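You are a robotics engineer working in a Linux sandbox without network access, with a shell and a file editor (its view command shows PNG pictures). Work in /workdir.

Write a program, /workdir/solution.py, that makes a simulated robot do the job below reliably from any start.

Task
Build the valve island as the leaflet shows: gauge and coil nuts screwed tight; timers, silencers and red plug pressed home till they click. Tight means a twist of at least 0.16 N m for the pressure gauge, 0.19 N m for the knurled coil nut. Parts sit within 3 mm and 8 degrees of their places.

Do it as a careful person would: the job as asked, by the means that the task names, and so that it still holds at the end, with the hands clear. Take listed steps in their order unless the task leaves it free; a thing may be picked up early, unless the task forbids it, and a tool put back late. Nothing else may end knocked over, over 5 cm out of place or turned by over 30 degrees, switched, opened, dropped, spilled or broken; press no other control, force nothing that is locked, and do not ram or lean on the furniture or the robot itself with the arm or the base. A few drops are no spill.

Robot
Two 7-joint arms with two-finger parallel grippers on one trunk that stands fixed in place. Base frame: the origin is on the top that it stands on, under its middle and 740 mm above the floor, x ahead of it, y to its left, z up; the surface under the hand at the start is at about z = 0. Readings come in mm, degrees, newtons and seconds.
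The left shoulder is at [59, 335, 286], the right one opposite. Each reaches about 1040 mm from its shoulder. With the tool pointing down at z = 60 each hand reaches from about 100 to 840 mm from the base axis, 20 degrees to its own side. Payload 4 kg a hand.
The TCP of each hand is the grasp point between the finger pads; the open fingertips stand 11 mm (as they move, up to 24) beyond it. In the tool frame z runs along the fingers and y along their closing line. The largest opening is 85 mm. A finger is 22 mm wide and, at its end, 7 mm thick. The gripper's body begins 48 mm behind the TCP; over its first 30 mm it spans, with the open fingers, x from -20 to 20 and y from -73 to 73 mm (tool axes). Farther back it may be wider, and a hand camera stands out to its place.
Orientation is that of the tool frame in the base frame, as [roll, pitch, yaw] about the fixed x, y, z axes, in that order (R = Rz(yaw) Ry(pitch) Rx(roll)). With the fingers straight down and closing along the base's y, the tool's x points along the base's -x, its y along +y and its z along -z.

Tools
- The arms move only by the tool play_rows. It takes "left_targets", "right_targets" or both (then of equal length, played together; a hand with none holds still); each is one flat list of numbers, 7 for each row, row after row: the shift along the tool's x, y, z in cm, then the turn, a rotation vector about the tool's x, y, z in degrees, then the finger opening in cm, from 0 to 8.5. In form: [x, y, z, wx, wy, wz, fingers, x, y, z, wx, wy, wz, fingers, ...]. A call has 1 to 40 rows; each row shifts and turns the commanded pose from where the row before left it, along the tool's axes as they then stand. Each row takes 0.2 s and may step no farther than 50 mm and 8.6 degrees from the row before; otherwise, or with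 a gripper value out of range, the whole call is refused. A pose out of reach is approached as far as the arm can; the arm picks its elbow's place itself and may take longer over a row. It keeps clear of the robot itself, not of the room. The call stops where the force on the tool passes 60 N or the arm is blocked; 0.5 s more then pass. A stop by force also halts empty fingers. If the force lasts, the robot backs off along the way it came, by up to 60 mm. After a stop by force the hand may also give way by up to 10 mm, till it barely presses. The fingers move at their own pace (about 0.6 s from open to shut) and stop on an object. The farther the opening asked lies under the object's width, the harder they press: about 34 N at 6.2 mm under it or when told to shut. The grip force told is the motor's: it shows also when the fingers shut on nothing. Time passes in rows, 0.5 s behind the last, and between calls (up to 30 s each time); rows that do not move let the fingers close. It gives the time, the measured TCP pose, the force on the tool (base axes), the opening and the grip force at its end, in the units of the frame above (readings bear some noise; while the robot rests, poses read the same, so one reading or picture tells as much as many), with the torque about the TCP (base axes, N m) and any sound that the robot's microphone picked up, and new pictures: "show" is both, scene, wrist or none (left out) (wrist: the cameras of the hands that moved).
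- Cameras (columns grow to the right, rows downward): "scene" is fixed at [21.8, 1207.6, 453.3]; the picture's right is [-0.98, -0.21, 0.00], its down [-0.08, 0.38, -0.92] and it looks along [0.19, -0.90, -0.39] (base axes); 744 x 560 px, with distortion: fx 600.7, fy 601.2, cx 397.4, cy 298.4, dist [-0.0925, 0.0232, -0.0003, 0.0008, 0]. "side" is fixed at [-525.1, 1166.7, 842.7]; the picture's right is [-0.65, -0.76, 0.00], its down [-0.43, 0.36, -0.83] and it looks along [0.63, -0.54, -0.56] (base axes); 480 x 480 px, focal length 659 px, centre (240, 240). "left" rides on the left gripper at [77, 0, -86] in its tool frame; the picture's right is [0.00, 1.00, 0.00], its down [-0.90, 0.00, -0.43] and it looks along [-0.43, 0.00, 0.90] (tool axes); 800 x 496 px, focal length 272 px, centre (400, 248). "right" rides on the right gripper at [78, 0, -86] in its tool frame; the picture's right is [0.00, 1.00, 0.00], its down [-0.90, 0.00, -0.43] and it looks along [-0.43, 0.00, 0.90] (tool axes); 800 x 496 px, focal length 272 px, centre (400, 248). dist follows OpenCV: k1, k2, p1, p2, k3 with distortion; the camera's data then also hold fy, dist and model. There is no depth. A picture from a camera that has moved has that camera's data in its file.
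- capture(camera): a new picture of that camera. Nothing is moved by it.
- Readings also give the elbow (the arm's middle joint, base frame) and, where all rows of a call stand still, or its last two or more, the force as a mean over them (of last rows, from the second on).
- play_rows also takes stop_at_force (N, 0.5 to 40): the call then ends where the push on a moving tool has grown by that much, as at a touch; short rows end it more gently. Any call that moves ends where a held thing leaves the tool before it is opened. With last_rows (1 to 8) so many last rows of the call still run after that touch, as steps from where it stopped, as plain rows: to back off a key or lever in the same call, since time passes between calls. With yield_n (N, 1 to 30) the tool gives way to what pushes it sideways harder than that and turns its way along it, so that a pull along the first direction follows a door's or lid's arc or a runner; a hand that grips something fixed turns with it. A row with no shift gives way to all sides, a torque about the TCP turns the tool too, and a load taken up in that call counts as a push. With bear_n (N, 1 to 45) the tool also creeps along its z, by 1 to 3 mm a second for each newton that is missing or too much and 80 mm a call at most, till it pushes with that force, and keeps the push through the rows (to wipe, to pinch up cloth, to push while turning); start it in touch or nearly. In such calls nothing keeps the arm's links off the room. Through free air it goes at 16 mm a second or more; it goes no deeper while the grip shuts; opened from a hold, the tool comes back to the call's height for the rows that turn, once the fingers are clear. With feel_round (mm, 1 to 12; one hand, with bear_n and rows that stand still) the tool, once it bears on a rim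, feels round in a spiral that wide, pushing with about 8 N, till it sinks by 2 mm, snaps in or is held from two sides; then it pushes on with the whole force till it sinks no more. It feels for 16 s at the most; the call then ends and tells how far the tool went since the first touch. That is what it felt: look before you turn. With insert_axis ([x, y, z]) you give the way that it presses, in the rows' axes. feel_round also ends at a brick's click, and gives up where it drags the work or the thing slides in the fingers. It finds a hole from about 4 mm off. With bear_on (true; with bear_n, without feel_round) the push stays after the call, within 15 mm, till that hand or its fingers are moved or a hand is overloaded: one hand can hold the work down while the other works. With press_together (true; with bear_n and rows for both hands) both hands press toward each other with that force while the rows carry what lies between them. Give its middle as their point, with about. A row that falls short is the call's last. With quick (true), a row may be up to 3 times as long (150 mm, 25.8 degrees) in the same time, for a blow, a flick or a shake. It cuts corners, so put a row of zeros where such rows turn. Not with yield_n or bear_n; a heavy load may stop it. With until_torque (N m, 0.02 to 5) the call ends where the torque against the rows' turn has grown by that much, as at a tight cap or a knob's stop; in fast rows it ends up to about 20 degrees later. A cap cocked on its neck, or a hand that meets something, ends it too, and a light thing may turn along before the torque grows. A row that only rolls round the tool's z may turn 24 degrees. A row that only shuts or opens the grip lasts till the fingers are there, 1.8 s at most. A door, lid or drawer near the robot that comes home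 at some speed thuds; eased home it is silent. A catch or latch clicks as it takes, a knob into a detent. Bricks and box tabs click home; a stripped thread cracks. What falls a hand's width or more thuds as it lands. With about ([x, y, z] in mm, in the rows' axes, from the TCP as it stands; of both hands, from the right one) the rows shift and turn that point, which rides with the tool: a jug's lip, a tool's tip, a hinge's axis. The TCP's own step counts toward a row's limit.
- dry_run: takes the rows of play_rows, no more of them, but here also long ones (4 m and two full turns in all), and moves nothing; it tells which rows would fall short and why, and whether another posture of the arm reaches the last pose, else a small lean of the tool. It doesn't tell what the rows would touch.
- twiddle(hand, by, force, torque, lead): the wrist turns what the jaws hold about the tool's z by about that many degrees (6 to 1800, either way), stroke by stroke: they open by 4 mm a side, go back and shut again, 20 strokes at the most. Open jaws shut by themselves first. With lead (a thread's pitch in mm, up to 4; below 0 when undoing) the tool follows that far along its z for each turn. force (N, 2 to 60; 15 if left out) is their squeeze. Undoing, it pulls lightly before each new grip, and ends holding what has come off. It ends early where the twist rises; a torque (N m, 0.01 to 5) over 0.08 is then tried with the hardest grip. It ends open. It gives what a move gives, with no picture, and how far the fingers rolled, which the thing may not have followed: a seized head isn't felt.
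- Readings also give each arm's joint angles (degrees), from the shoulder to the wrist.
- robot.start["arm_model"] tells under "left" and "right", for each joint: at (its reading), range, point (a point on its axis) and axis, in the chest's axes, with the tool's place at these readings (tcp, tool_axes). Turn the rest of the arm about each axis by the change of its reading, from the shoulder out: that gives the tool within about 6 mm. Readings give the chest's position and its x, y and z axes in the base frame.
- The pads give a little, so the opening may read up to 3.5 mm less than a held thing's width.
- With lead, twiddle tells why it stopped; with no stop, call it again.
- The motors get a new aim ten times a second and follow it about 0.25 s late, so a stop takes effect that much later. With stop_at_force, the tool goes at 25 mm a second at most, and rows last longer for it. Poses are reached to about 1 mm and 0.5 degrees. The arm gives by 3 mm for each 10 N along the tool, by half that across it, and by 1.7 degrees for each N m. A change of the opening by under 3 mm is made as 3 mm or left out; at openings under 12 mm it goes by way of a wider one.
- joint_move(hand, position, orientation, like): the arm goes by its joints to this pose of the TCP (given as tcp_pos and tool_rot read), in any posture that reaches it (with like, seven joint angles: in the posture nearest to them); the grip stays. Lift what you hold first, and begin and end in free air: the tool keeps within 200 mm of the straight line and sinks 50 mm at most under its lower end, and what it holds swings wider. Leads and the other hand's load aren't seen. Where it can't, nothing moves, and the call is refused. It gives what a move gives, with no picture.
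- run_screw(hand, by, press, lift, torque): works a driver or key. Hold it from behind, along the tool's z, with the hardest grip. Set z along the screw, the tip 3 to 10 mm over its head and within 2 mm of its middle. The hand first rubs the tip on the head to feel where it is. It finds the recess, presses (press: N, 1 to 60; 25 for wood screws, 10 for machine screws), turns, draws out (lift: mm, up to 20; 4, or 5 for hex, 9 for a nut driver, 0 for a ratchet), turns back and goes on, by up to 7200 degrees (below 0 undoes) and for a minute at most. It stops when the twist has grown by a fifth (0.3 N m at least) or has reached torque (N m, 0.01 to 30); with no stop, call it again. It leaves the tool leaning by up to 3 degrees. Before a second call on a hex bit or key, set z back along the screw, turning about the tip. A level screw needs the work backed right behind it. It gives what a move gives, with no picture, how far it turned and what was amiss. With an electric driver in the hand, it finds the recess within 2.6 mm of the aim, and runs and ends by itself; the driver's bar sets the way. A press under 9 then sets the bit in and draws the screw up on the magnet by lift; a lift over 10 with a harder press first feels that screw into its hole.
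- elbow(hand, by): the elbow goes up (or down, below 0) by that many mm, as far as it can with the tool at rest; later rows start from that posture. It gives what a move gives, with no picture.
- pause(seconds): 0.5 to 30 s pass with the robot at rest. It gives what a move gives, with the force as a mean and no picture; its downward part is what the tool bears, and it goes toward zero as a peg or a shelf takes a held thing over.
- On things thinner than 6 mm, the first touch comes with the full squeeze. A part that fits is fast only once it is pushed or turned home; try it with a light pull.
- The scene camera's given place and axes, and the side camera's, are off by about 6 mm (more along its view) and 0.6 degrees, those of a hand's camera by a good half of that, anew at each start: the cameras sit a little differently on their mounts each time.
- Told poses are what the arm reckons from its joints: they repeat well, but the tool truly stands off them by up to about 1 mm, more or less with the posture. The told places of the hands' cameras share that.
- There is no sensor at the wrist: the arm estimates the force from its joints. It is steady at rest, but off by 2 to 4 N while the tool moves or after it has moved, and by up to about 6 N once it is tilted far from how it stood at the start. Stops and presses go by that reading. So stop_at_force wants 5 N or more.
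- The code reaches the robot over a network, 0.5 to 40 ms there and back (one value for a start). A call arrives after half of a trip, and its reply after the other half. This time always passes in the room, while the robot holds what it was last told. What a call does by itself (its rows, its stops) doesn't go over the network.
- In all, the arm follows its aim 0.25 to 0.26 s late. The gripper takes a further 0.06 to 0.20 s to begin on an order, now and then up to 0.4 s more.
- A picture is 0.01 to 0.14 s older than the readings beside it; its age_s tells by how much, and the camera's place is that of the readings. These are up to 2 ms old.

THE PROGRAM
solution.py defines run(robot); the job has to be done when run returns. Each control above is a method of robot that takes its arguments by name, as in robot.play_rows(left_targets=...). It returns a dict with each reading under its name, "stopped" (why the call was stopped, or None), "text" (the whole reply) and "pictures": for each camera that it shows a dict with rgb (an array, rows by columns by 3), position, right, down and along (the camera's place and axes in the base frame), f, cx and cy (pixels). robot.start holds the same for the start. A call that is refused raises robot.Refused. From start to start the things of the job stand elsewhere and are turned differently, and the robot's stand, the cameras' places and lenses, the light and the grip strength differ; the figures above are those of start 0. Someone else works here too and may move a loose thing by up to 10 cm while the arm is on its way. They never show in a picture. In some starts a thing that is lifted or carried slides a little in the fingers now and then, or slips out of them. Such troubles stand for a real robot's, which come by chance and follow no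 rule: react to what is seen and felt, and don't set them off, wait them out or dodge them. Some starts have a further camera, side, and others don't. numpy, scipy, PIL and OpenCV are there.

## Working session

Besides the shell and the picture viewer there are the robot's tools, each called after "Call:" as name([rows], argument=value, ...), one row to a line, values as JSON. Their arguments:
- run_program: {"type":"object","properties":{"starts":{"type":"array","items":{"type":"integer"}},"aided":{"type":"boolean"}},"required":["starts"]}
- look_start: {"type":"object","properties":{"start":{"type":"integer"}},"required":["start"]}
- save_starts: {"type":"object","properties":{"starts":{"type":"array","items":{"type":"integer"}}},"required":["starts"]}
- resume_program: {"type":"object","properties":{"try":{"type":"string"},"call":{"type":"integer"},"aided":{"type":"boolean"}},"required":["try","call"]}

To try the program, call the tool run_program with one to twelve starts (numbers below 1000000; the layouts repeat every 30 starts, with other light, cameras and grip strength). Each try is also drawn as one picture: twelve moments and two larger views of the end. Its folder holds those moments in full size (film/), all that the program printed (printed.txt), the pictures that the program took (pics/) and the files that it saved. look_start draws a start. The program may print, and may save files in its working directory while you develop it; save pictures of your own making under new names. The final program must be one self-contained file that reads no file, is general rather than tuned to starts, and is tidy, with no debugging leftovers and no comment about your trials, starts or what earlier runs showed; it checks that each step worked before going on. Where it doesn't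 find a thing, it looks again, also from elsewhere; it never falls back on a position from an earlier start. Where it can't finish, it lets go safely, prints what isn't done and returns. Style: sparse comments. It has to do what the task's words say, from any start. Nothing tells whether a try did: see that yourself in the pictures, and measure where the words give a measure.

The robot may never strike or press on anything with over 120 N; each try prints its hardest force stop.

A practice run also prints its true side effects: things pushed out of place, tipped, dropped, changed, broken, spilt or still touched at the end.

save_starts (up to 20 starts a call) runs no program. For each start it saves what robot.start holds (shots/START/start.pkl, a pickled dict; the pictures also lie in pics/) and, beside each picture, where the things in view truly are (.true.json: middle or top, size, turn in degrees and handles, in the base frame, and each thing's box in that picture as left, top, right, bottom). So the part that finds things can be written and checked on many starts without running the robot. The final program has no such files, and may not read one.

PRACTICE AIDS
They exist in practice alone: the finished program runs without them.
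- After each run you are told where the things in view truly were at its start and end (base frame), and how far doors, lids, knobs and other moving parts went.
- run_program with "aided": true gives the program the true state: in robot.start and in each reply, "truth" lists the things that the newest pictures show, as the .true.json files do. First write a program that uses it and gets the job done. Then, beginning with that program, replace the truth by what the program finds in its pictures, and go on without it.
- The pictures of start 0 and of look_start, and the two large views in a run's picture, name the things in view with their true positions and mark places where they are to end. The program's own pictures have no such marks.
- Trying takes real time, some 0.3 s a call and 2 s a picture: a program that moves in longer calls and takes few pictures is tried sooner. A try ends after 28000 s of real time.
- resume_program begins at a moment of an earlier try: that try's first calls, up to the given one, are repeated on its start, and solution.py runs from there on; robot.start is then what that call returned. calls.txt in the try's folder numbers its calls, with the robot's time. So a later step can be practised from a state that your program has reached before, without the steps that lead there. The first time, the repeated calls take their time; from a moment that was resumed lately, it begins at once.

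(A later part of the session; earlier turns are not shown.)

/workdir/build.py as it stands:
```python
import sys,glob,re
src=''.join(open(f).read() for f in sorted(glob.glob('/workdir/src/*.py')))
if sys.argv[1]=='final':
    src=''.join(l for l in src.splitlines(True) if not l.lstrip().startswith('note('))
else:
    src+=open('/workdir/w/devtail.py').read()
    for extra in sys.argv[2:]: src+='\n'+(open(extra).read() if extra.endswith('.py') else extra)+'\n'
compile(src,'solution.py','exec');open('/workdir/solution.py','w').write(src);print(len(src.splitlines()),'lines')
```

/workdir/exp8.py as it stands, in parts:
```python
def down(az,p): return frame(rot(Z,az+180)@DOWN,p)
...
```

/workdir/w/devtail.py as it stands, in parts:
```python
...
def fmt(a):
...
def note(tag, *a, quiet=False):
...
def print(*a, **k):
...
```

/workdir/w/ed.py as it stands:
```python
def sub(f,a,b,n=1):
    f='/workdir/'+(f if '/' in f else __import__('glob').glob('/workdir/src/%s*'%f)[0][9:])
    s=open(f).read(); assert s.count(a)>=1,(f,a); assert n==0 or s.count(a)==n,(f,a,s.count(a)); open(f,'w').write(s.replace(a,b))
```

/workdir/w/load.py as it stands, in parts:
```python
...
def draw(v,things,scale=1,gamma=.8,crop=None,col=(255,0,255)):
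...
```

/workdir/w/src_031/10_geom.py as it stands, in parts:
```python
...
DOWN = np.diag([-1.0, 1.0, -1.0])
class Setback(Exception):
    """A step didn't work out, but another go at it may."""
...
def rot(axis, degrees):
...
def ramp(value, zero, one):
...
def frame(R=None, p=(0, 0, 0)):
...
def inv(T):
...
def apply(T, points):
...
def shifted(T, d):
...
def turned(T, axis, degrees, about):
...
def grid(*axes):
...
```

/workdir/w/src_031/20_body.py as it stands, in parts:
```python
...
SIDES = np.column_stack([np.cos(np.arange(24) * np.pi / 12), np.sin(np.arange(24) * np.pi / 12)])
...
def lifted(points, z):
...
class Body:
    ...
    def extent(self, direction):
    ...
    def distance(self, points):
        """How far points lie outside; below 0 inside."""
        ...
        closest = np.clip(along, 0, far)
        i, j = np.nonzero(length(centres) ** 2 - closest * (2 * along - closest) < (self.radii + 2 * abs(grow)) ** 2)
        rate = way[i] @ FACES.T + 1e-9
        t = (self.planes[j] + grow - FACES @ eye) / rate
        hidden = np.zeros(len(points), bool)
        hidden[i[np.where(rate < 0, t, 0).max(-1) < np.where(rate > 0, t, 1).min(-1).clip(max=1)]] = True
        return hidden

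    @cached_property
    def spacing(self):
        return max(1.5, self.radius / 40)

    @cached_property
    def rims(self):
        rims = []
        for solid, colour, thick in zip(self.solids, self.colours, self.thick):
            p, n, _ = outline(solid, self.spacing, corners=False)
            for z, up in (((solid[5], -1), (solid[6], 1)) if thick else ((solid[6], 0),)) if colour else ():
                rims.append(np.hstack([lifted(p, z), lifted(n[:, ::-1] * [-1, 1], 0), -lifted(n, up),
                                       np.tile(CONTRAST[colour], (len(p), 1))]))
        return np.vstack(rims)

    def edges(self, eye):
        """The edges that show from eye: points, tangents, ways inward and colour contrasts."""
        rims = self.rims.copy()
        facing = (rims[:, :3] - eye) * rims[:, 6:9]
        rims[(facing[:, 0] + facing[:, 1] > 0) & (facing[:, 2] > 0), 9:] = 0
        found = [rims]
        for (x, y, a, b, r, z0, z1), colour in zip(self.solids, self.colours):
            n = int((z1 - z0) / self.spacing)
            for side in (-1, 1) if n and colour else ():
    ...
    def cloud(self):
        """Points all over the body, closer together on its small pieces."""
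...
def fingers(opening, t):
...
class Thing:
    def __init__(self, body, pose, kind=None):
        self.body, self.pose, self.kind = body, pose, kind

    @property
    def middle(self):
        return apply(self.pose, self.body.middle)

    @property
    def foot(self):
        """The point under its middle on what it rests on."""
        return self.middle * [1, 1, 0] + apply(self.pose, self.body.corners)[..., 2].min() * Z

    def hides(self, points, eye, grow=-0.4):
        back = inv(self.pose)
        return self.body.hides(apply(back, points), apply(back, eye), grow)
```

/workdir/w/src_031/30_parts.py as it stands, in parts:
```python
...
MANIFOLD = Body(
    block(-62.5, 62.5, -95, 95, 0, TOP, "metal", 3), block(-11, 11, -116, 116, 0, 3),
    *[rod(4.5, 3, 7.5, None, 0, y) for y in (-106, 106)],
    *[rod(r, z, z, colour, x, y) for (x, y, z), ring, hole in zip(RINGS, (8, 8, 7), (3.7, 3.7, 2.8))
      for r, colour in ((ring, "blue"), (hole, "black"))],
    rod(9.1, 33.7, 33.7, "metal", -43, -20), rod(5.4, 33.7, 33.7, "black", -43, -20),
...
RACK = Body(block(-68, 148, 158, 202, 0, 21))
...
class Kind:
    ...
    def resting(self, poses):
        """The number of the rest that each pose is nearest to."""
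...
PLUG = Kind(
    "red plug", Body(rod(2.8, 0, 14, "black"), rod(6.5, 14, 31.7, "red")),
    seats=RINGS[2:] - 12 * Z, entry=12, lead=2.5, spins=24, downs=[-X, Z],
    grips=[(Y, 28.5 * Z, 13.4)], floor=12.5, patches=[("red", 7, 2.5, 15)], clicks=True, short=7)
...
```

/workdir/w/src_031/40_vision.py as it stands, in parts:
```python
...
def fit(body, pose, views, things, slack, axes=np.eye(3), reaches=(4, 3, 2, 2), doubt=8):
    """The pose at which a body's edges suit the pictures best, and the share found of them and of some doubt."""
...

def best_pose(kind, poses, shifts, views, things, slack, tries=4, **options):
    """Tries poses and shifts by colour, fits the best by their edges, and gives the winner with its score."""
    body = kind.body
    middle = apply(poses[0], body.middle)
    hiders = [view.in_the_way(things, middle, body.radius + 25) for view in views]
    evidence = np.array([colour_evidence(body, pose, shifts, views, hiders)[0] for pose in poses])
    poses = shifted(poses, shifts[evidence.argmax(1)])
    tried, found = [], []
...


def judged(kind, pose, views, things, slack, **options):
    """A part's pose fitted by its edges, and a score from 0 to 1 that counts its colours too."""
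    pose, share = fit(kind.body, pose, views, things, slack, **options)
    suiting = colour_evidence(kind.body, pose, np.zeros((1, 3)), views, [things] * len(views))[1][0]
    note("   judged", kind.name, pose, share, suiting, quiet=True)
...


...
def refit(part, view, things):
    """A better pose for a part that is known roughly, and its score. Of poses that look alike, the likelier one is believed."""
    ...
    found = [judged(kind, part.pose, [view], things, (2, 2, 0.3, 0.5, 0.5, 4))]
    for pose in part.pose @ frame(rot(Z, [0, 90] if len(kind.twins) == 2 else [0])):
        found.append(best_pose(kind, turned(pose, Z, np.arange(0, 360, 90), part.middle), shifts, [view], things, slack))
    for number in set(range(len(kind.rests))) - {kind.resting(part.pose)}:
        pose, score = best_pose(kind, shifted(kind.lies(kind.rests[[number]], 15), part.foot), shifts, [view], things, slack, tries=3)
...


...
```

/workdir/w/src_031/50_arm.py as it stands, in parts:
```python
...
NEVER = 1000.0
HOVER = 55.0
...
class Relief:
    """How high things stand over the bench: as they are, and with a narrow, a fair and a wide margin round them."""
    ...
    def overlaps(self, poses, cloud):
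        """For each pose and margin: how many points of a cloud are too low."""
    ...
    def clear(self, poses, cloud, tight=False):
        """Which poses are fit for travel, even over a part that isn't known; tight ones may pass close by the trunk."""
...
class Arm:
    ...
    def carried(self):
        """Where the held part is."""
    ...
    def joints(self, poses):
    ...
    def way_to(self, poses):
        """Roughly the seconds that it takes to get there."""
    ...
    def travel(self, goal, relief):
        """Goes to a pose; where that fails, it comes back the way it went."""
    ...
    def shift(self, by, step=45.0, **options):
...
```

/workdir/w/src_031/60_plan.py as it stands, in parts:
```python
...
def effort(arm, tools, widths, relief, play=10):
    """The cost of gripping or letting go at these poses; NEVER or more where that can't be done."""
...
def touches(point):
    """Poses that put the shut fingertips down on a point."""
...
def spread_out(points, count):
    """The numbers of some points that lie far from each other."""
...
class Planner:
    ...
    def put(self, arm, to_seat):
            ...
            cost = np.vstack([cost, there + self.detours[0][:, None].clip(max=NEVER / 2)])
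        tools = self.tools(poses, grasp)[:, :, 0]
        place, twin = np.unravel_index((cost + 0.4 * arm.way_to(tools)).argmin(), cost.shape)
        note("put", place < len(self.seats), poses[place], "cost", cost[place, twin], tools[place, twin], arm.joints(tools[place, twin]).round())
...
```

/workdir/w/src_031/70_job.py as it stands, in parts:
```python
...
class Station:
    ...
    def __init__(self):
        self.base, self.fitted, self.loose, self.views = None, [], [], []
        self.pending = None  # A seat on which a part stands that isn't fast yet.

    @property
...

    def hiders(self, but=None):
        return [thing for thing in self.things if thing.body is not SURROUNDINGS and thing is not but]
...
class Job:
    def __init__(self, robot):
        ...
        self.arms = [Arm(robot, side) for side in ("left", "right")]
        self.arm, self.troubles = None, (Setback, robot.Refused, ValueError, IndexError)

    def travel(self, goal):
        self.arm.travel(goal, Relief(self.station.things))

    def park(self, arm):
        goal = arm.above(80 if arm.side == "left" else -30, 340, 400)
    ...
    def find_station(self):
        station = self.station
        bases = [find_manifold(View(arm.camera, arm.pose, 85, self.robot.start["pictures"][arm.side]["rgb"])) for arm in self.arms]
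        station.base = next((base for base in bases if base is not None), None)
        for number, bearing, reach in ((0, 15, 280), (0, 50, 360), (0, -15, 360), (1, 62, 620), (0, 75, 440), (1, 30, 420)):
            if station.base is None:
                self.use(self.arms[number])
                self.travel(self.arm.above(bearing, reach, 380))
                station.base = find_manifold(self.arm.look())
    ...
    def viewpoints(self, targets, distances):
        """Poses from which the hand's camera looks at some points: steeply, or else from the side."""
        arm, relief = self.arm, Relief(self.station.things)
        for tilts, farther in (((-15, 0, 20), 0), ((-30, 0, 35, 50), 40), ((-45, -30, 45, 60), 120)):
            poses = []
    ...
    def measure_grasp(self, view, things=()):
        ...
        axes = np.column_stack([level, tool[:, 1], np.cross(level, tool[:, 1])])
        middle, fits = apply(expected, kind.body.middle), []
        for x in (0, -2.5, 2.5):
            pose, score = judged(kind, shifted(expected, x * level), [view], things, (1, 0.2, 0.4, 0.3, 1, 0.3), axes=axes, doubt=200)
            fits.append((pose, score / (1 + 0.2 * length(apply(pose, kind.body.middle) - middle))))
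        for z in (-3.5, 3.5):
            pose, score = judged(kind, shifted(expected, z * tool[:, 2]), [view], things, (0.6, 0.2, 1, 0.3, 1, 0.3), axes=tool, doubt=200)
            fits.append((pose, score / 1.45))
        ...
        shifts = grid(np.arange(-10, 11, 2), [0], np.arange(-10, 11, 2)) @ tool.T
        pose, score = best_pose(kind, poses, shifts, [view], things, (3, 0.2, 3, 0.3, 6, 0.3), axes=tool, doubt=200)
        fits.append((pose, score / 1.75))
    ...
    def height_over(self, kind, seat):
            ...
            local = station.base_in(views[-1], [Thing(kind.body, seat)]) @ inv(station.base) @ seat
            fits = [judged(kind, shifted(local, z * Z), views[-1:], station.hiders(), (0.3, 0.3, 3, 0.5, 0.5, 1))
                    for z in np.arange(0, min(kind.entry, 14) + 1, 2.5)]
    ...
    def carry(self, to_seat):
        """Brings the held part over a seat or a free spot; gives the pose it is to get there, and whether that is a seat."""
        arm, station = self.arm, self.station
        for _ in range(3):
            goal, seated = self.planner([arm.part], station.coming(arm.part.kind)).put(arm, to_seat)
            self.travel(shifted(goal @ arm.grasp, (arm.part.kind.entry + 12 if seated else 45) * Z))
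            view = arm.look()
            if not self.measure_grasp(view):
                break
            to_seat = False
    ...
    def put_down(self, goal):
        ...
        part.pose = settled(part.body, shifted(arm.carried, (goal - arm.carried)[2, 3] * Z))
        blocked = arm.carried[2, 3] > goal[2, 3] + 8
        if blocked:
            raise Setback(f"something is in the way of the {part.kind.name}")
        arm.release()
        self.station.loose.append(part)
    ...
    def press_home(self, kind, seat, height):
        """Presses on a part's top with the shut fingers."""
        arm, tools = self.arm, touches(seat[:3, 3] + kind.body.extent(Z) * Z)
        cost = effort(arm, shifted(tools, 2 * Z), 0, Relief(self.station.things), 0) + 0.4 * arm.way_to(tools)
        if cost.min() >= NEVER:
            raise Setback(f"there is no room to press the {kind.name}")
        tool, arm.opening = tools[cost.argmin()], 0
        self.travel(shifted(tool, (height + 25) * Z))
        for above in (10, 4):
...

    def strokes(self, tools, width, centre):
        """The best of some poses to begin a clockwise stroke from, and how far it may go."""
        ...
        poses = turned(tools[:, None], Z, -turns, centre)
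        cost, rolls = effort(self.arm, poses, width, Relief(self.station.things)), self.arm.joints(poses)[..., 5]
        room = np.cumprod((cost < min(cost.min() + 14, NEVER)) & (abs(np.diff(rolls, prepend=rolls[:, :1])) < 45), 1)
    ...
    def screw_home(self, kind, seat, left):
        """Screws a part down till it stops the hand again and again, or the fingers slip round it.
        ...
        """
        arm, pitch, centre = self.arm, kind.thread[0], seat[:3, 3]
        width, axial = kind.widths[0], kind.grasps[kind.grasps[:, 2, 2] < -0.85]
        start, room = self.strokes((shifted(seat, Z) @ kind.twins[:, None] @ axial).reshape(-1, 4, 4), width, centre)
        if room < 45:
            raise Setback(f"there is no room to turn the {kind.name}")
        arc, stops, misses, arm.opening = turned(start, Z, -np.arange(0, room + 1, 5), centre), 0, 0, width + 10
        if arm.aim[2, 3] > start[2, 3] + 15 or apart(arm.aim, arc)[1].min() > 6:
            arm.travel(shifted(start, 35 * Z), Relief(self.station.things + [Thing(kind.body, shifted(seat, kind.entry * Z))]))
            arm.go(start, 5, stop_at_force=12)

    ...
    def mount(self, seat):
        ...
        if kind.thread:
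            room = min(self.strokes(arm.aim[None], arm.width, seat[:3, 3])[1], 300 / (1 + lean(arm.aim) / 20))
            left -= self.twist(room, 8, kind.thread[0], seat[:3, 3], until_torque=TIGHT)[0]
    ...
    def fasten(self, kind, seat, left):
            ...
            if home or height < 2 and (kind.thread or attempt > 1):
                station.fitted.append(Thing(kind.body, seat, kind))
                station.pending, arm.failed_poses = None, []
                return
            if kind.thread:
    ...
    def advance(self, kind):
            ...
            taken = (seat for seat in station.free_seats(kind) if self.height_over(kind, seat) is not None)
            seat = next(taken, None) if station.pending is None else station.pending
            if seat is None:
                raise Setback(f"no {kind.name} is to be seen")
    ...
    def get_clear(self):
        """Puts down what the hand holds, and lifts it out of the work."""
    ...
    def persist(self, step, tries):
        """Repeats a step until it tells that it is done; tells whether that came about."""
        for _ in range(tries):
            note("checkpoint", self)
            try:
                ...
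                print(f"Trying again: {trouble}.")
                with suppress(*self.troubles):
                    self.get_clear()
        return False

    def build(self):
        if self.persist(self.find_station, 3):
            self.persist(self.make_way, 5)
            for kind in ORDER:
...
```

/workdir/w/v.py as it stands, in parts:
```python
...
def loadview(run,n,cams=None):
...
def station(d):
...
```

```bash
cd /workdir; cat w/devtail.py; cat w/v.py; cat w/t_rest.py; cat w/t_plan.py; cat w/allplan.sh; cat w/lg.sh
```

```text
# ---- development aids
import pickle, time, os, traceback
LOG = open('log.txt', 'w'); CALLS = [0]; NVIEW = [0]; STATE = {}
def fmt(a):
    if isinstance(a, np.ndarray) and a.shape == (4, 4): return '<%s z%s x%s>' % (a[:3, 3].round(1).tolist(), a[:3, 2].round(2).tolist(), a[:3, 0].round(2).tolist())
    if isinstance(a, np.ndarray): return str(a.astype(float).round(2).tolist()).replace(' ', '')
    if isinstance(a, float): return '%.2f' % a
    return str(a)
def log(*a): print(*map(fmt, a), file=LOG, flush=True)
def dump(job):
    s = job.station
    return dict(base=s.base, cams=[(a.camera.told, a.camera.mount, a.camera.white, a.camera.calibrated) for a in job.arms], arm=job.arm and job.arms.index(job.arm),
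                parts=[[(ORDER0.index(p.kind), p.pose) for p in l if p.kind] for l in (s.fitted, s.loose)], aims=[(a.aim, a.opening) for a in job.arms])
ORDER0 = ORDER
def note(tag, *a, quiet=False):
    if tag == 'played':
        arm, some, opt = a; l = arm.last
        extra = [x[:200] if not x.startswith('stopped in') else 'STOP ' + x.split('): ')[-1][:36] for x in l['text'].split('\n') if not x.startswith(('left', 'right', 'chest', 't:', 'truth'))]
        log('   . %d t%.0f %s n%d' % (CALLS[0], l['t'], arm.side[0], len(some)), arm.pose[:3, 3].round(1), 'e', (arm.pose - some[-1])[:3, 3].round(1), '%.1f' % apart(arm.pose, some[-1])[1], 'F', np.array(arm.reading('force')), 'Tz', arm.reading('wrist_torque')[2], 'w', arm.reading('grip_width'), 'q', str(np.round(arm.reading('joint angles')).astype(int).tolist()).replace(' ', ''), *extra)
    elif tag == 'looked':
        arm, view, pic = a; NVIEW[0] += 1
        ok, png = cv2.imencode('.png', pic['rgb'])
        pickle.dump(dict(pic={k: v for k, v in pic.items() if k != 'rgb'}, png=png, tool=view.tool, width=view.opening, side=arm.side, state=dump(STATE['job']), truth=STATE.get('truth'),
                         held=arm.part and (ORDER0.index(arm.part.kind), arm.grasp)), open('view%03d.pkl' % NVIEW[0], 'wb'))
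        log('view', NVIEW[0], view.tool, rotvec((told_pose(pic) @ inv(arm.camera.told))[:3, :3] @ view.tool[:3, :3].T), (told_pose(pic) @ inv(arm.camera.told) - view.tool)[:3, 3])
        if arm.part and STATE.get('truth'):
            m = apply(arm.carried, arm.part.body.middle); o = min(STATE['truth'], key=lambda o: length(m - o['centre']))
            log('   truth in hand', np.array(o['centre']) - m, o['yaw'], o['tilt'])
    elif tag == 'checkpoint':
        if STATE.get('cp') == CALLS[0]: return
        STATE['cp'] = CALLS[0]; pickle.dump(dump(a[0]), open('state%d.pkl' % CALLS[0], 'wb')); log('== checkpoint', CALLS[0], 'fitted', len(a[0].station.fitted), 'cpu', round(time.process_time() - STATE['cpu']))
    elif tag == 'begin':
        job = STATE['job'] = a[0]
        if RESUME:
            d = pickle.load(open('/workdir/runs/%s/state%d.pkl' % RESUME, 'rb')); s = job.station; s.base = d['base']; CALLS[0] = RESUME[1]
            for arm, c, m in zip(job.arms, d['cams'], d['aims']): arm.camera.told, arm.camera.mount, arm.camera.white, arm.camera.calibrated = c; arm.aim, arm.opening = m
            s.fitted, s.loose = ([Thing(ORDER0[k].body, p, ORDER0[k]) for k, p in l] for l in d['parts'])
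            job.arm = job.arms[d['arm']]
            main, other = sorted(job.arms, key=lambda arm: abs(length((arm.shoulder - s.base[:3, 3])[:2]) - 450)); other.toll = 8
            job.find_station = lambda: True
            if s.fitted: job.make_way = lambda: True
            adv = job.advance; job.advance = lambda kind: not len(s.free_seats(kind)) or adv(kind)
    else: log(('   ' if quiet else '') + tag, *a)
class Counted:
    def __init__(s, robot):
        s.robot = robot; s.start = robot.start; s.Refused = robot.Refused
        if RESUME: s.start = dict(robot.start, pictures=pickle.load(open('/workdir/shots/0/start.pkl', 'rb'))['pictures'])
    def __getattr__(s, name):
        def call(**k):
            r = getattr(s.robot, name)(**k); CALLS[0] += 1
            if name == 'capture': STATE['truth'] = r.get('truth')
            return r
        return call
_print = print
def print(*a, **k):
    _print(*a, **k)
    if 'file' not in k:
        _print('!!', *a, file=LOG, flush=True); STATE['said'] = STATE.get('said', 0) + 1
        if STATE['said'] == MAXFAIL and 'Not done' not in a[0]: raise Enough()
class Enough(BaseException): pass
MAXFAIL = 4
_run = run
RESUME = None
def run(robot):
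    STATE['cpu'] = time.process_time()
    try: _run(Counted(robot))
    except Enough: pass
    except Exception: log(traceback.format_exc()); raise
exec(open('/workdir/w/load.py').read())
def loadview(run,n,cams=None):
    d=pickle.load(open('/workdir/runs/%s/view%03d.pkl'%(run,n),'rb'))
    rgb=cv2.imdecode(d['png'],-1); pic=dict(d['pic'],rgb=rgb)
    cam=Camera(pic,d['tool']); cam.told,cam.mount,cam.white,cam.calibrated=(cams or d['state']['cams'])[0 if d['side']=='left' else 1]
    v=View(cam,d['tool'],d['width'],rgb); v.d=d
    return v
def station(d):
    s=Station(); s.base=d['state']['base']; s.fitted,s.loose=([Thing(ORDER[k].body,p,ORDER[k]) for k,p in l] for l in d['state']['parts']); return s
def held(v):
    k,g=v.d['held']; return Thing(ORDER[k].body,v.tool@inv(g),ORDER[k])
exec(open('/workdir/w/v.py').read())
import re,io,contextlib
NAME={'pressure gauge':GAUGE,'black solenoid coil':COIL,'knurled coil nut':NUT,'yellow cycle timer':TIMER,'bronze silencer':SILENCER,'red blanking plug':PLUG}
LAST=[]
def note(*a,quiet=False):
    if a[0]=='  rests': LAST[:]=a[1:]
for run in sys.argv[1:]:
    L=open(f'runs/{run}/log.txt').read().split('\n');n=None;pick=None
    for l in L:
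        if l.startswith('pick'): pick=np.array(eval(re.search(r'\[[^]]*\]',l).group(0)))
        if l.startswith('view'): n=int(l.split()[1])
        if l.startswith('confirm') and not re.search('silencer|plug',l):
            v=loadview(run,n);S=station(v.d);part=min(S.loose,key=lambda p:length(p.middle-pick))
            t=time.time();pose,score=refit(part,v,S.hiders(but=part));m=apply(pose,part.body.middle)
            T=[o for o in v.d['truth'] or [] if NAME.get(o['name']) is part.kind]
            o=min(T,key=lambda o:length(m-o['centre'])) if T else None
            tilt=np.degrees(np.arccos(pose[2,2].clip(-1,1)))
            bad=o is None or abs(tilt-o['tilt'])>20 or length((m-o['centre'])[:2])>6
            sc=[float(x.split(':')[1]) for x in LAST];k=[x.split(':')[0] for x in LAST];w=str(part.kind.resting(pose))
            rival=max([s for s,kk in zip(sc,k) if kk!=w]+[0])
            if bad or rival>0.8*score or w!=k[0]: print(run,n,part.kind.name,'BAD'*bool(bad),'tilt %.0f'%tilt,o and o['tilt'],*LAST,'%.1fs'%(time.time()-t),flush=True)
exec(open('/workdir/w/load.py').read())
import os
NAME={'pressure gauge':GAUGE,'black solenoid coil':COIL,'knurled coil nut':NUT,'yellow cycle timer':TIMER,'bronze silencer':SILENCER,'red blanking plug':PLUG}
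def true_parts(T,flip=0):
    out=[]
    for o in T:
        k=NAME.get(o['name'])
        if not k: continue
        c=np.array(o['centre'])
        if o['tilt']>150: R=rot(X,180)
        elif o['tilt']>40: R=rot(Z,o['yaw']+180*flip)@rot(Y,o['tilt'] if o['tilt']>95 else 90)@rot(Z,180)
        else: R=rot(Z,o['yaw']+90)
        T=frame(R,c-R@k.body.middle)
        low=apply(T,k.body.corners.reshape(-1,3))[:,2].min()
        out.append(Thing(k.body,shifted(T,-low*Z),k))
    return out
def dbg(arm,goal,rel):
    for e in (arm.aim,goal):
        ps=shifted(e,np.outer([0,20,45,75,110,160,220],Z));print('   ',arm.side,fmt(e),arm.joints(e).round(),rel.clear(ps,arm.cloud,True).astype(int),arm.joints(ps)[:,2].round(),arm.part is not None)
class R:
    def __init__(s,st): s.start=pickle.load(open(f'/workdir/shots/{st}/start.pkl','rb'))
if __name__=='__main__':
  for st in [int(a) for a in sys.argv[3:]] or range(30):
    if len(os.environ.get('WIDE','')): LOWEST[:]=-170,-25,25,-181,0,-181;HIGHEST[:]=170,115,143.5,181,112,181
    VERBOSE=int(sys.argv[1]);t=time.time()
    rb=R(st);arms=[Arm(rb,s) for s in ('left','right')]
    base=frame(p=[*CENT[st],0]);loose=true_parts(truth(st),int(sys.argv[2]))
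    fixed=[Thing(TRUNK,frame())]+[Thing(b,base) for b in (MANIFOLD,RACK,SURROUNDINGS)]
    busy=arms[0] if CENT[st][1]>400 else arms[1];out=[]
    for a,b in zip(arms,(80,-30)): a.aim=a.above(b,340,400)
    arms[1-arms.index(busy)].toll=8
    S=Station();S.base=base;S.loose=loose;s=''
    for p in list(loose):
        if MANIFOLD.distance(apply(inv(base),p.middle[None]))[0]<40 and hemmed_in(p,arms,S.things,S.coming(p.kind,True)):
          try:
            G=Planner([p],base@p.kind.seats,base,arms,S.things).pick(busy);arm=G.arm;loose.remove(p);arm.grasp=inv(p.pose)@G.tool;arm.width=G.width
            p.pose=Planner([p],base@p.kind.seats,base,arms,S.things+S.coming(p.kind)).put(arm,False)[0];loose.append(p)
            s+=' early %s %s%d'%(p.kind.name,arm.side[0],G.cost)
          except Setback: s+=' earlyFAIL'
    out.append(s)
    for k in ORDER:
        seats=list(base@k.seats);s=''
        for it in range(9):
            parts=[p for p in loose if p.kind is k]
            if not parts: break
            P=Planner(parts,np.array(seats),base,arms,fixed+loose)
            try:
                G=P.pick(busy);arm,part,tool=G[1:4];busy=arm
                rel=Relief([x for x in fixed+loose if x is not part]);c1=effort(arm,tool[None],G.width,rel,G.play)[0]
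                arm.opening=G.width+G.play
                r1=arm.path(shifted(tool,HOVER*Z),P.relief)
                if not r1: dbg(arm,shifted(tool,HOVER*Z),P.relief)
                loose.remove(part);arm.aim=tool;arm.grasp=inv(part.pose)@tool;arm.width=G.width;arm.part=part
                P=Planner([part],np.array(seats),base,arms,fixed+loose)
                pose,seat=P.put(arm,G.fitting)
                c2=effort(arm,shifted(pose@arm.grasp,k.short*Z*seat)[None],arm.width,P.relief,k.play if seat else 10)[0]
                r2=arm.path(shifted(pose@arm.grasp,(k.entry+15)*Z),P.relief)
                if not r2: dbg(arm,shifted(pose@arm.grasp,(k.entry+15)*Z),P.relief)
                arm.aim=shifted(pose@arm.grasp,HOVER*Z);arm.part=None
                s+=' %s%s%d/%d%s'%(arm.side[0],'' if seat else '*' if G.play>5 else '^',c1,c2,'' if r1 and r2 else '!')
                part.pose=pose
                if seat: fixed.append(part);seats=[x for x in seats if length(x[:3,3]-pose[:3,3])>1]
                else: loose.append(part)
            except Setback as e: s+=' FAIL';break
        out.append(s)
    print(st,len(truth(st)),'|'.join(out),'%.0fs'%(time.time()-t),flush=True)
export OMP_NUM_THREADS=1 OPENBLAS_NUM_THREADS=1
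python w/t_plan.py 0 ${1:-0} $(seq 0 14) > w/p0.txt 2>&1 &
python w/t_plan.py 0 ${1:-0} $(seq 15 29) > w/p1.txt 2>&1; wait; cat w/p0.txt w/p1.txt
#!/bin/bash
# lg.sh run [from] [to] [v]: condensed log
f=/workdir/runs/$1/log.txt
awk -v a="checkpoint ${2:-0} " -v b="checkpoint ${3:-99999} " 'BEGIN{on=(a=="checkpoint 0 ")} index($0,a){on=1} on{print} index($0,b){exit}' $f | grep -v '^     ' | if [ -n "$4" ]; then cat; else grep -v '^   \. ' | grep -v '^view'; fi | cut -c1-${W:-200}
```

```bash
cd /workdir; cat > w/e6.py <<'EOF'
exec(open('w/ed.py').read())
# vision: a loose part can't reach into the manifold or the rack
sub('40','''def best_pose(kind, poses, shifts, views, things, slack, tries=4, **options):''','''def best_pose(kind, poses, shifts, views, things, slack, tries=4, **options):''')
sub('40','''def judged(kind, pose, views, things, slack, **options):
    """A part's pose fitted by its edges, and a score from 0 to 1 that counts its colours too."""
    pose, share = fit(kind.body, pose, views, things, slack, **options)
''','''def judged(kind, pose, views, things, slack, loose=True, **options):
    """A part's pose fitted by its edges, and a score from 0 to 1 that counts its colours, and whether a loose part has room there."""
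    pose, share = fit(kind.body, pose, views, things, slack, **options)
    for thing in things:
        if loose and thing.body in (MANIFOLD, RACK):
            share *= 1 - 0.7 * ramp(thing.body.distance(apply(inv(thing.pose) @ pose, kind.body.cloud)).min(), -3, -6)
''')
sub('40','''    for pose in part.pose @ frame(rot(Z, [0, 90] if len(kind.twins) == 2 else [0])):
        found.append(best_pose(kind, turned(pose, Z, np.arange(0, 360, 90), part.middle), shifts, [view], things, slack))
''','''    pivots = part.middle, apply(part.pose, kind.body.centres[kind.body.radii.argmax()])
    for pose in part.pose @ frame(rot(Z, [0, 90] if len(kind.twins) == 2 else [0])):
        poses = np.concatenate([turned(pose, Z, np.arange(0, 360, 90), pivot) for pivot in pivots])
        found.append(best_pose(kind, poses, shifts, [view], things, slack))
''')
sub('70','''(1, 0.2, 0.4, 0.3, 1, 0.3), axes=axes, doubt=200)''','''(1, 0.2, 0.4, 0.3, 1, 0.3), axes=axes, **options)''')
sub('70','''(0.6, 0.2, 1, 0.3, 1, 0.3), axes=tool, doubt=200)''','''(0.6, 0.2, 1, 0.3, 1, 0.3), axes=tool, **options)''')
sub('70','''(3, 0.2, 3, 0.3, 6, 0.3), axes=tool, doubt=200)''','''(3, 0.2, 3, 0.3, 6, 0.3), axes=tool, **options)''')
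sub('70','''        middle, fits = apply(expected, kind.body.middle), []
''','''        middle, fits, options = apply(expected, kind.body.middle), [], {"loose": False, "doubt": 200}
''')
sub('70','''station.hiders(), (0.3, 0.3, 3, 0.5, 0.5, 1))''','''station.hiders(), (0.3, 0.3, 3, 0.5, 0.5, 1), loose=False)''')

# pending part as an obstacle
sub('70','''        self.pending = None  # A seat on which a part stands that isn't fast yet.
''','''        self.pending = None  # A part that stands on its seat but isn't fast yet.
''')
sub('70','''    def hiders(self, but=None):''','''    @property
    def relief(self):
        """What a travelling hand has to clear."""
        part = self.pending
        return Relief(self.things + ([Thing(part.body, shifted(part.pose, part.kind.entry * Z))] if part else []))

    def hiders(self, but=None):''')
sub('70','''        self.arm.travel(goal, Relief(self.station.things))

    def park''','''        self.arm.travel(goal, self.station.relief)

    def park''')
sub('70','''            arm.travel(goal, Relief(self.station.things))

    def use''','''            arm.travel(goal, self.station.relief)

    def use''')
sub('70','''        arm, relief = self.arm, Relief(self.station.things)
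        for tilts''','''        arm, relief = self.arm, self.station.relief
        for tilts''')
sub('70','''        """Presses on a part's top with the shut fingers."""
        arm, tools = self.arm, touches(seat[:3, 3] + kind.body.extent(Z) * Z)
        cost = effort(arm, shifted(tools, 2 * Z), 0, Relief(self.station.things), 0) + 0.4 * arm.way_to(tools)
        if cost.min() >= NEVER:
            raise Setback(f"there is no room to press the {kind.name}")
        tool, arm.opening = tools[cost.argmin()], 0
''','''        """Presses on a part's top with the shut fingers of the hand that gets there best."""
        tools, relief = touches(seat[:3, 3] + kind.body.extent(Z) * Z), Relief(self.station.things)
        costs = {arm: effort(arm, shifted(tools, 2 * Z), 0, relief, 0) + 0.4 * arm.way_to(tools) for arm in self.arms}
        arm = min(self.arms, key=lambda arm: costs[arm].min() + 25 * (arm is not self.arm))
        if costs[arm].min() >= NEVER:
            raise Setback(f"there is no room to press the {kind.name}")
        self.use(arm)
        tool, arm.opening, arm.clicked = tools[costs[arm].argmin()], 0, False
''')
sub('70','''    def strokes(self, tools, width, centre):''','''    def strokes(self, arm, tools, width, centre):''')
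sub('70','''effort(self.arm, poses, width, Relief(self.station.things)), self.arm.joints(poses)[..., 5]''','''effort(arm, poses, width, Relief(self.station.things)), arm.joints(poses)[..., 5]''')
sub('70','''        arm, pitch, centre = self.arm, kind.thread[0], seat[:3, 3]
        width, axial = kind.widths[0], kind.grasps[kind.grasps[:, 2, 2] < -0.85]
        start, room = self.strokes((shifted(seat, Z) @ kind.twins[:, None] @ axial).reshape(-1, 4, 4), width, centre)
        if room < 45:
            raise Setback(f"there is no room to turn the {kind.name}")
        arc,''','''        pitch, centre, width = kind.thread[0], seat[:3, 3], kind.widths[0]
        tools = (shifted(seat, Z) @ kind.twins[:, None] @ kind.grasps[kind.grasps[:, 2, 2] < -0.85]).reshape(-1, 4, 4)
        plans = {arm: self.strokes(arm, tools, width, centre) for arm in self.arms}
        arm = max(self.arms, key=lambda arm: min(plans[arm][1], 90) + (arm is self.arm))
        start, room = plans[arm]
        if room < 45:
            raise Setback(f"there is no room to turn the {kind.name}")
        self.use(arm)
        arc,''')
sub('70','''            arm.travel(shifted(start, 35 * Z), Relief(self.station.things + [Thing(kind.body, shifted(seat, kind.entry * Z))]))
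''','''            self.travel(shifted(start, 35 * Z))
''')
sub('70','''self.strokes(arm.aim[None], arm.width''','''self.strokes(arm, arm.aim[None], arm.width''')
sub('70','''        arm, station = self.arm, self.station
        station.pending = seat
        for attempt in range(4):
            home = self.screw_home(kind, seat, left) if kind.thread else arm.clicked or not kind.clicks
            if arm.aim[2, 3] < seat[2, 3] + kind.body.extent(Z) + 35:
                arm.shift(HOVER * Z)
''','''        station = self.station
        station.pending = part = Thing(kind.body, seat, kind)
        for attempt in range(4):
            home = self.screw_home(kind, seat, left) if kind.thread else self.arm.clicked or not kind.clicks
            if self.arm.aim[2, 3] < seat[2, 3] + kind.body.extent(Z) + 35:
                self.arm.shift(HOVER * Z)
''')
sub('70','''                station.fitted.append(Thing(kind.body, seat, kind))
                station.pending, arm.failed_poses = None, []
''','''                station.fitted.append(part)
                station.pending, self.arm.failed_poses = None, []
''')
sub('70','''            seat = next(taken, None) if station.pending is None else station.pending
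''','''            seat = station.pending.pose if station.pending else next(taken, None)
''')

# anyhow put
sub('60','''    @cached_property
    def stops(self):
        """Poses on free spots of the bench in which the part may be put down."""
        spots = apply(self.base, grid(range(-200, 201, 25), range(-240, 141, 25), [0]))
        room = lifted(np.vstack([SIDES * r for r in np.linspace(0, self.kind.body.radius + 5, 5)]), 2)
        spots = spots[(self.relief.overlaps(frame(p=spots), room)[:, -1] == 0) & (spots[:, 0] > 140)]
        lies = self.kind.lies(self.kind.rests[sorted({*range(len(self.kind.rests[:2])), *(self.kind.resting(part.pose) for part in self.parts)})], 30)
        return np.concatenate([shifted(lies, spot) for spot in spots[spread_out(spots, 20)]])
''','''    @cached_property
    def spots(self):
        """Points of the bench that have room for the part."""
        spots = apply(self.base, grid(range(-200, 201, 25), range(-240, 141, 25), [0]))
        room = lifted(np.vstack([SIDES * r for r in np.linspace(0, self.kind.body.radius + 5, 5)]), 2)
        spots = spots[(self.relief.overlaps(frame(p=spots), room)[:, -1] == 0) & (spots[:, 0] > 140)]
        return spots[spread_out(spots, 20)]

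    @cached_property
    def stops(self):
        """Poses on the free spots in which the part may be put down."""
        rests = {0, 1, *(self.kind.resting(part.pose) for part in self.parts)}
        lies = self.kind.lies(self.kind.rests[sorted(rests)], 30)
        return np.concatenate([shifted(lies, spot) for spot in self.spots])
''')
sub('60','''        tools = self.tools(poses, grasp)[:, :, 0]
        place, twin''','''        if cost.min() >= NEVER:  # Held so badly that it can only be laid down as it hangs.
            hanging = frame(rot(Z, np.arange(0, 360, 30)) @ DOWN, (arm.cloud[:, 2].max() + 2) * Z) @ inv(arm.grasp)
            poses = np.concatenate([self.seats, *[shifted(hanging, spot) for spot in self.spots]])
            cost = effort(arm, self.tools(poses, grasp), arm.width, self.relief)[..., 0]
            cost[:len(self.seats)] = cost[:, 1:] = NEVER
        tools = self.tools(poses, grasp)[:, :, 0]
        place, twin''')
sub('70','''        blocked = arm.carried[2, 3] > goal[2, 3] + 8
        if blocked:
            raise Setback(f"something is in the way of the {part.kind.name}")
''','''        self.baulked = not self.baulked and arm.carried[2, 3] > goal[2, 3] + 8  # A second time, it is the part itself.
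        if self.baulked:
            arm.failed_poses.append(arm.pose)
            raise Setback(f"something is in the way of the {part.kind.name}")
''')
sub('70','''        self.arm, self.troubles = None, (Setback, robot.Refused, ValueError, IndexError)
''','''        self.arm, self.baulked, self.troubles = None, False, (Setback, robot.Refused, ValueError, IndexError)
''')
sub('70','''        for _ in range(tries):
            note("checkpoint", self)''','''        troubles = []
        for _ in range(tries):
            note("checkpoint", self)''')
sub('70','''                with suppress(*self.troubles):
                    self.get_clear()
        return False
''','''                with suppress(*self.troubles):
                    self.get_clear()
                troubles.append(str(trouble))
                if troubles.count(troubles[-1]) % 3 == 0:  # Something that is believed must be wrong.
                    self.station.loose, self.station.views = [], []
        return False
''')
EOF
python w/e6.py && sed -i "s/aims=\[(a.aim, a.opening) for a in job.arms\])/aims=[(a.aim, a.opening) for a in job.arms], pending=s.pending and (ORDER0.index(s.pending.kind), s.pending.pose))/" w/devtail.py && sed -i "s/            job.arm = job.arms\[d\['arm'\]\]/            job.arm = job.arms[d['arm']]\n            if d.get('pending'): s.pending = Thing(ORDER0[d['pending'][0]].body, d['pending'][1], ORDER0[d['pending'][0]])/" w/devtail.py && python build.py dev; cat w/load.py | head -30; W=200 bash w/lg.sh 031_start47 500 600 | head -60
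```

```text
1733 lines
import sys,glob,pickle,time
sys.path.insert(0,'/workdir/w')
from mont import mont
VERBOSE=0
def fmt(a):
    import numpy as np
    if isinstance(a,np.ndarray) and a.shape==(4,4): return '<%s z%s x%s>'%(a[:3,3].round(1).tolist(),a[:3,2].round(2).tolist(),a[:3,0].round(2).tolist())
    if isinstance(a,np.ndarray): return str(a.astype(float).round(2).tolist())
    if isinstance(a,float): return '%.2f'%a
    return str(a)
def note(*a,quiet=False):
    if VERBOSE>quiet: print(*map(fmt,a))
for f in sorted(glob.glob('/workdir/src/*.py')): exec(compile(open(f).read(),f,'exec'))
exec(open('/workdir/w/cent.py').read())
np.set_printoptions(suppress=True,precision=2,linewidth=160)
def draw(v,things,scale=1,gamma=.8,crop=None,col=(255,0,255)):
    im=cv2.resize((255*(v.image[...,::-1].clip(0,255)/255.)**gamma).astype(np.uint8),None,fx=scale,fy=scale,interpolation=cv2.INTER_CUBIC)
    for t in things:
        P=apply(t.pose,t.body.edges(apply(inv(t.pose),v.eye))[0]);P=P[v.sees(P,[o for o in things if o is not t])]
        for p in (v.project(P)+.5)*scale-.5: cv2.circle(im,tuple(int(a) for a in np.round(p)),1 if scale>3.5 else 0,col,-1)
    if crop: im=cv2.getRectSubPix(im,crop,tuple(np.round(v.project(things[0].middle)*scale)+.5))
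    return im
def oldviews(files):
    cam=None;V=[]
    for f in files:
        d=pickle.load(open('/workdir/runs/'+f+'.pkl','rb'));tool=d['tool'] if 'tool' in d else frame(d['R'],d['p'])
        cam=cam or Camera(d['pic'],tool);V.append(View(cam,tool,d.get('width',85),d['pic']['rgb']))
    return cam,V
```

```bash
cd /workdir; grep -n 'plug' runs/031_start47/log.txt | cut -c1-220 | grep -v judged | head -20; grep -n '^view\|checkpoint' runs/031_start47/log.txt | cut -c1-60 | tail -12
```

```text
255:     found red plug [279.25,433.82,6.56] <[276.7, 449.3, 4.5] z[0.16, -0.98, 0.13] x[-0.02, 0.12, 0.99]> 0.28 4
262:     found red plug [266.31,420.89,27.33] <[250.8, 424.3, 27.3] z[0.98, -0.22, -0.0] x[0.0, -0.0, 1.0]> 0.00 4
349:     found red plug [281.42,420.44,6.34] <[285.1, 405.0, 6.3] z[-0.23, 0.97, -0.0] x[-0.0, 0.0, 1.0]> 0.39 4
356:     found red plug [278.51,433.48,6.36] <[275.5, 449.0, 6.3] z[0.19, -0.98, 0.0] x[-0.0, 0.0, 1.0]> 0.37 4
363:     found red plug [275.26,420.71,28.8] <[271.9, 435.2, 23.2] z[0.21, -0.91, 0.35] x[-0.11, 0.33, 0.94]> 0.02 4
364:found red plug [281.42,420.44,6.51] <[285.1, 405.0, 6.5] z[-0.23, 0.97, -0.0] x[-0.0, 0.0, 1.0]> 0.39
1817:pick left red plug [281.42,420.44,6.51] cost 110.44 <[276.6, 440.7, 28.6] z[0.03, -0.14, -0.99] x[-0.23, 0.96, -0.14]> [36.0,31.0,142.0,-35.0,13.0,-32.0] None 13 5
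1828:confirm red plug [0.38,0.17,-0.04] 1.44 0.44
1850:!! Trying again: there is no place to put the red plug.
1855:!! Trying again: there is no place to put the red plug.
1859:!! Trying again: there is no place to put the red plug.
1863:!! Trying again: there is no place to put the red plug.
1867:!! Trying again: there is no place to put the red plug.
1871:!! Trying again: there is no place to put the red plug.
1875:!! Trying again: there is no place to put the red plug.
1879:!! Not done: 1 of 1, red plug.
1732:view 75 <[229.1, 180.9, 131.4] z[-0.0, 0.01, -1.0] x[-0
1734:view 76 <[199.3, 208.9, 139.6] z[-0.22, -0.13, -0.97] x
1737:view 77 <[216.0, 226.0, 138.4] z[0.13, 0.22, -0.97] x[-
1742:view 78 <[124.2, 444.5, 81.3] z[-0.02, -0.5, -0.87] x[0
1758:view 79 <[282.5, -21.9, 74.0] z[0.0, -0.01, -1.0] x[0.5
1773:== checkpoint 518 fitted 11 cpu 217
1776:view 80 <[303.5, -15.2, 82.6] z[-0.61, -0.36, -0.7] x[-
1793:view 81 <[175.4, 304.7, 91.0] z[-0.35, -0.61, -0.7] x[0
1816:== checkpoint 536 fitted 12 cpu 218
1820:view 82 <[276.0, 441.3, 83.4] z[0.03, -0.14, -0.99] x[-
1836:view 83 <[253.3, 39.0, 74.5] z[-0.12, 0.07, -0.99] x[0.
1852:== checkpoint 546 fitted 12 cpu 221
```

```bash
cd /workdir; cat > w/t47.py <<'EOF'
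exec(open('/workdir/w/v.py').read())
VERBOSE=2
v=loadview('031_start47',82);S=station(v.d);part=S.loose[0]
print(S.base[:3,3], part.middle)
pose,score=refit(part,v,S.hiders(but=part));print(fmt(pose),apply(pose,part.body.middle),score)
a=draw(v,[Thing(PLUG.body,pose),Thing(RACK,S.base)],4,crop=(600,500))
b=draw(v,[part,Thing(RACK,S.base)],4,crop=(600,500))
cv2.imwrite('w/a.png',np.hstack([a,b]))
EOF
python w/t47.py
```

```text
[209.75 215.01  -0.12] [281.42 420.44   6.51]
   judged red plug <[285.1, 405.1, 6.5] z[-0.21, 0.98, -0.0] x[-0.0, 0.0, 1.0]> 0.14 0.86
   judged red plug <[275.9, 449.9, 6.5] z[0.2, -0.98, 0.0] x[0.0, 0.0, 1.0]> 0.47 0.91
   judged red plug <[259.7, 422.3, 6.5] z[0.99, 0.14, 0.0] x[-0.0, 0.0, 1.0]> 0.29 0.82
   judged red plug <[301.6, 424.6, 6.5] z[-0.99, -0.16, -0.0] x[-0.0, 0.0, 1.0]> 0.20 0.82
   judged red plug <[285.1, 405.1, 6.5] z[-0.21, 0.98, -0.0] x[-0.0, 0.0, 1.0]> 0.14 0.86
   judged red plug <[279.5, 429.9, 31.7] z[0.0, 0.0, -1.0] x[-1.0, 0.0, -0.0]> 0.25 0.66
  rests 0:0.13 0:0.47 1:0.13
<[275.9, 449.9, 6.5] z[0.2, -0.98, 0.0] x[0.0, 0.0, 1.0]> [278.96 434.31   6.47] 0.4739017164058307Traceback (most recent call last):
  File "/workdir/w/t47.py", line 6, in <module>
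    a=draw(v,[Thing(PLUG.body,pose),Thing(RACK,S.base)],4,crop=(600,500))
  File "<string>", line 19, in draw
  File "/workdir/src/20_body.py", line 99, in edges
    rims = self.rims.copy()
           ^^^^^^^^^
    val = self.func(instance)
  File "/workdir/src/20_body.py", line 95, in rims
    return np.vstack(rims)
           ~~~~~~~~~^^^^^^
    return _nx.concatenate(arrs, 0, dtype=dtype, casting=casting)
           ~~~~~~~~~~~~~~~^^^^^^^^^^^^^^^^^^^^^^^^^^^^^^^^^^^^^^^
ValueError: need at least one array to concatenate
```

View /workdir/w/a.png

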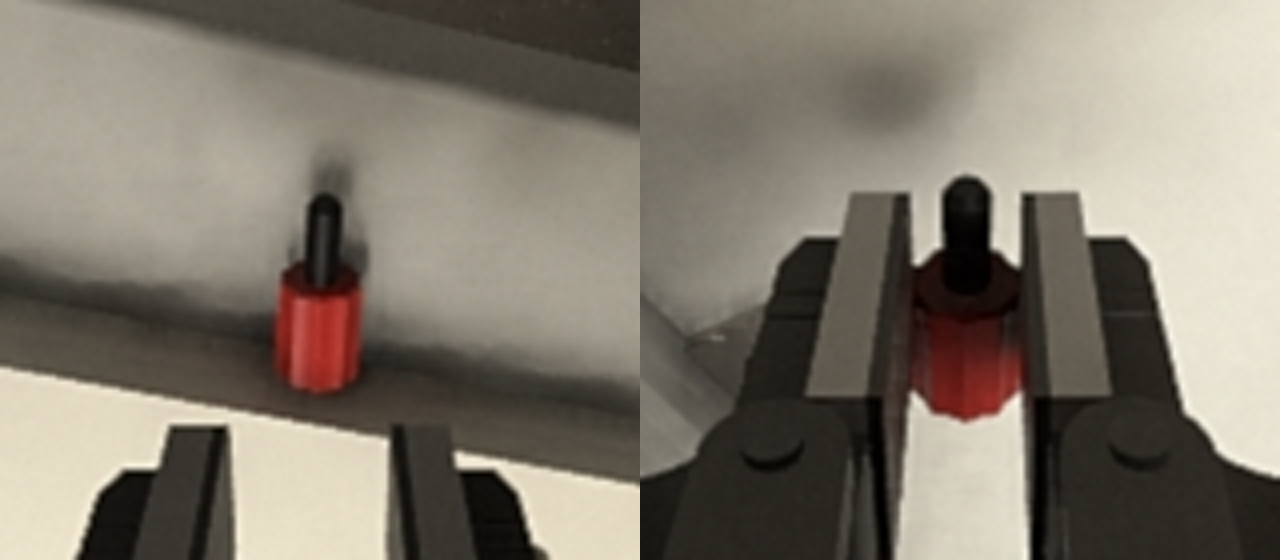

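```bash
cd /workdir; sed -i "s/ and not re.search('silencer|plug',l)//" w/t_rest.py; export OMP_NUM_THREADS=1 OPENBLAS_NUM_THREADS=1; (timeout 500 python w/t_rest.py 031_start31 031_start34 031_start36 031_start37 031_start38 031_start42 > w/p0.txt 2>&1 &  timeout 500 python w/t_rest.py 031_start43 031_start44 031_start47 031_start51 031_start57 031_start58 > w/p1.txt 2>&1; wait); cat w/p0.txt w/p1.txt | cut -c1-150
```

```text
031_start31 22 coil BAD tilt 0 0 0:0.00 0:0.00 1:0.00 2:0.00 3:0.00 4:0.00 5:0.00 6:0.00 0.6s
031_start38 17 coil BAD tilt 0 0 0:0.00 0:0.00 1:0.00 2:0.00 3:0.00 4:0.00 5:0.00 6:0.00 0.6s
031_start43 26 coil BAD tilt 1 0 0:0.02 0:0.12 1:0.01 2:0.02 3:0.02 4:0.00 5:0.01 6:0.04 0.6s
031_start43 44 coil BAD tilt 0 0 0:0.00 0:0.00 1:0.00 2:0.00 3:0.00 4:0.00 5:0.00 6:0.00 0.6s
031_start47 61 timer  tilt 90 90 2:0.47 2:0.47 1:0.41 0:0.19 1:0.35 3:0.21 0.4s
031_start47 63 timer  tilt 90 90 2:0.61 2:0.61 1:0.50 0:0.16 1:0.45 3:0.19 0.3s
031_start58 23 coil  tilt 0 0 0:0.40 0:0.40 1:0.10 2:0.16 3:0.14 4:0.24 5:0.35 6:0.25 0.5s
```

```bash
cd /workdir; python build.py dev "MAXFAIL=14"; rm -rf w/src_032; cp -r src w/src_032
```

```text
1735 lines
```

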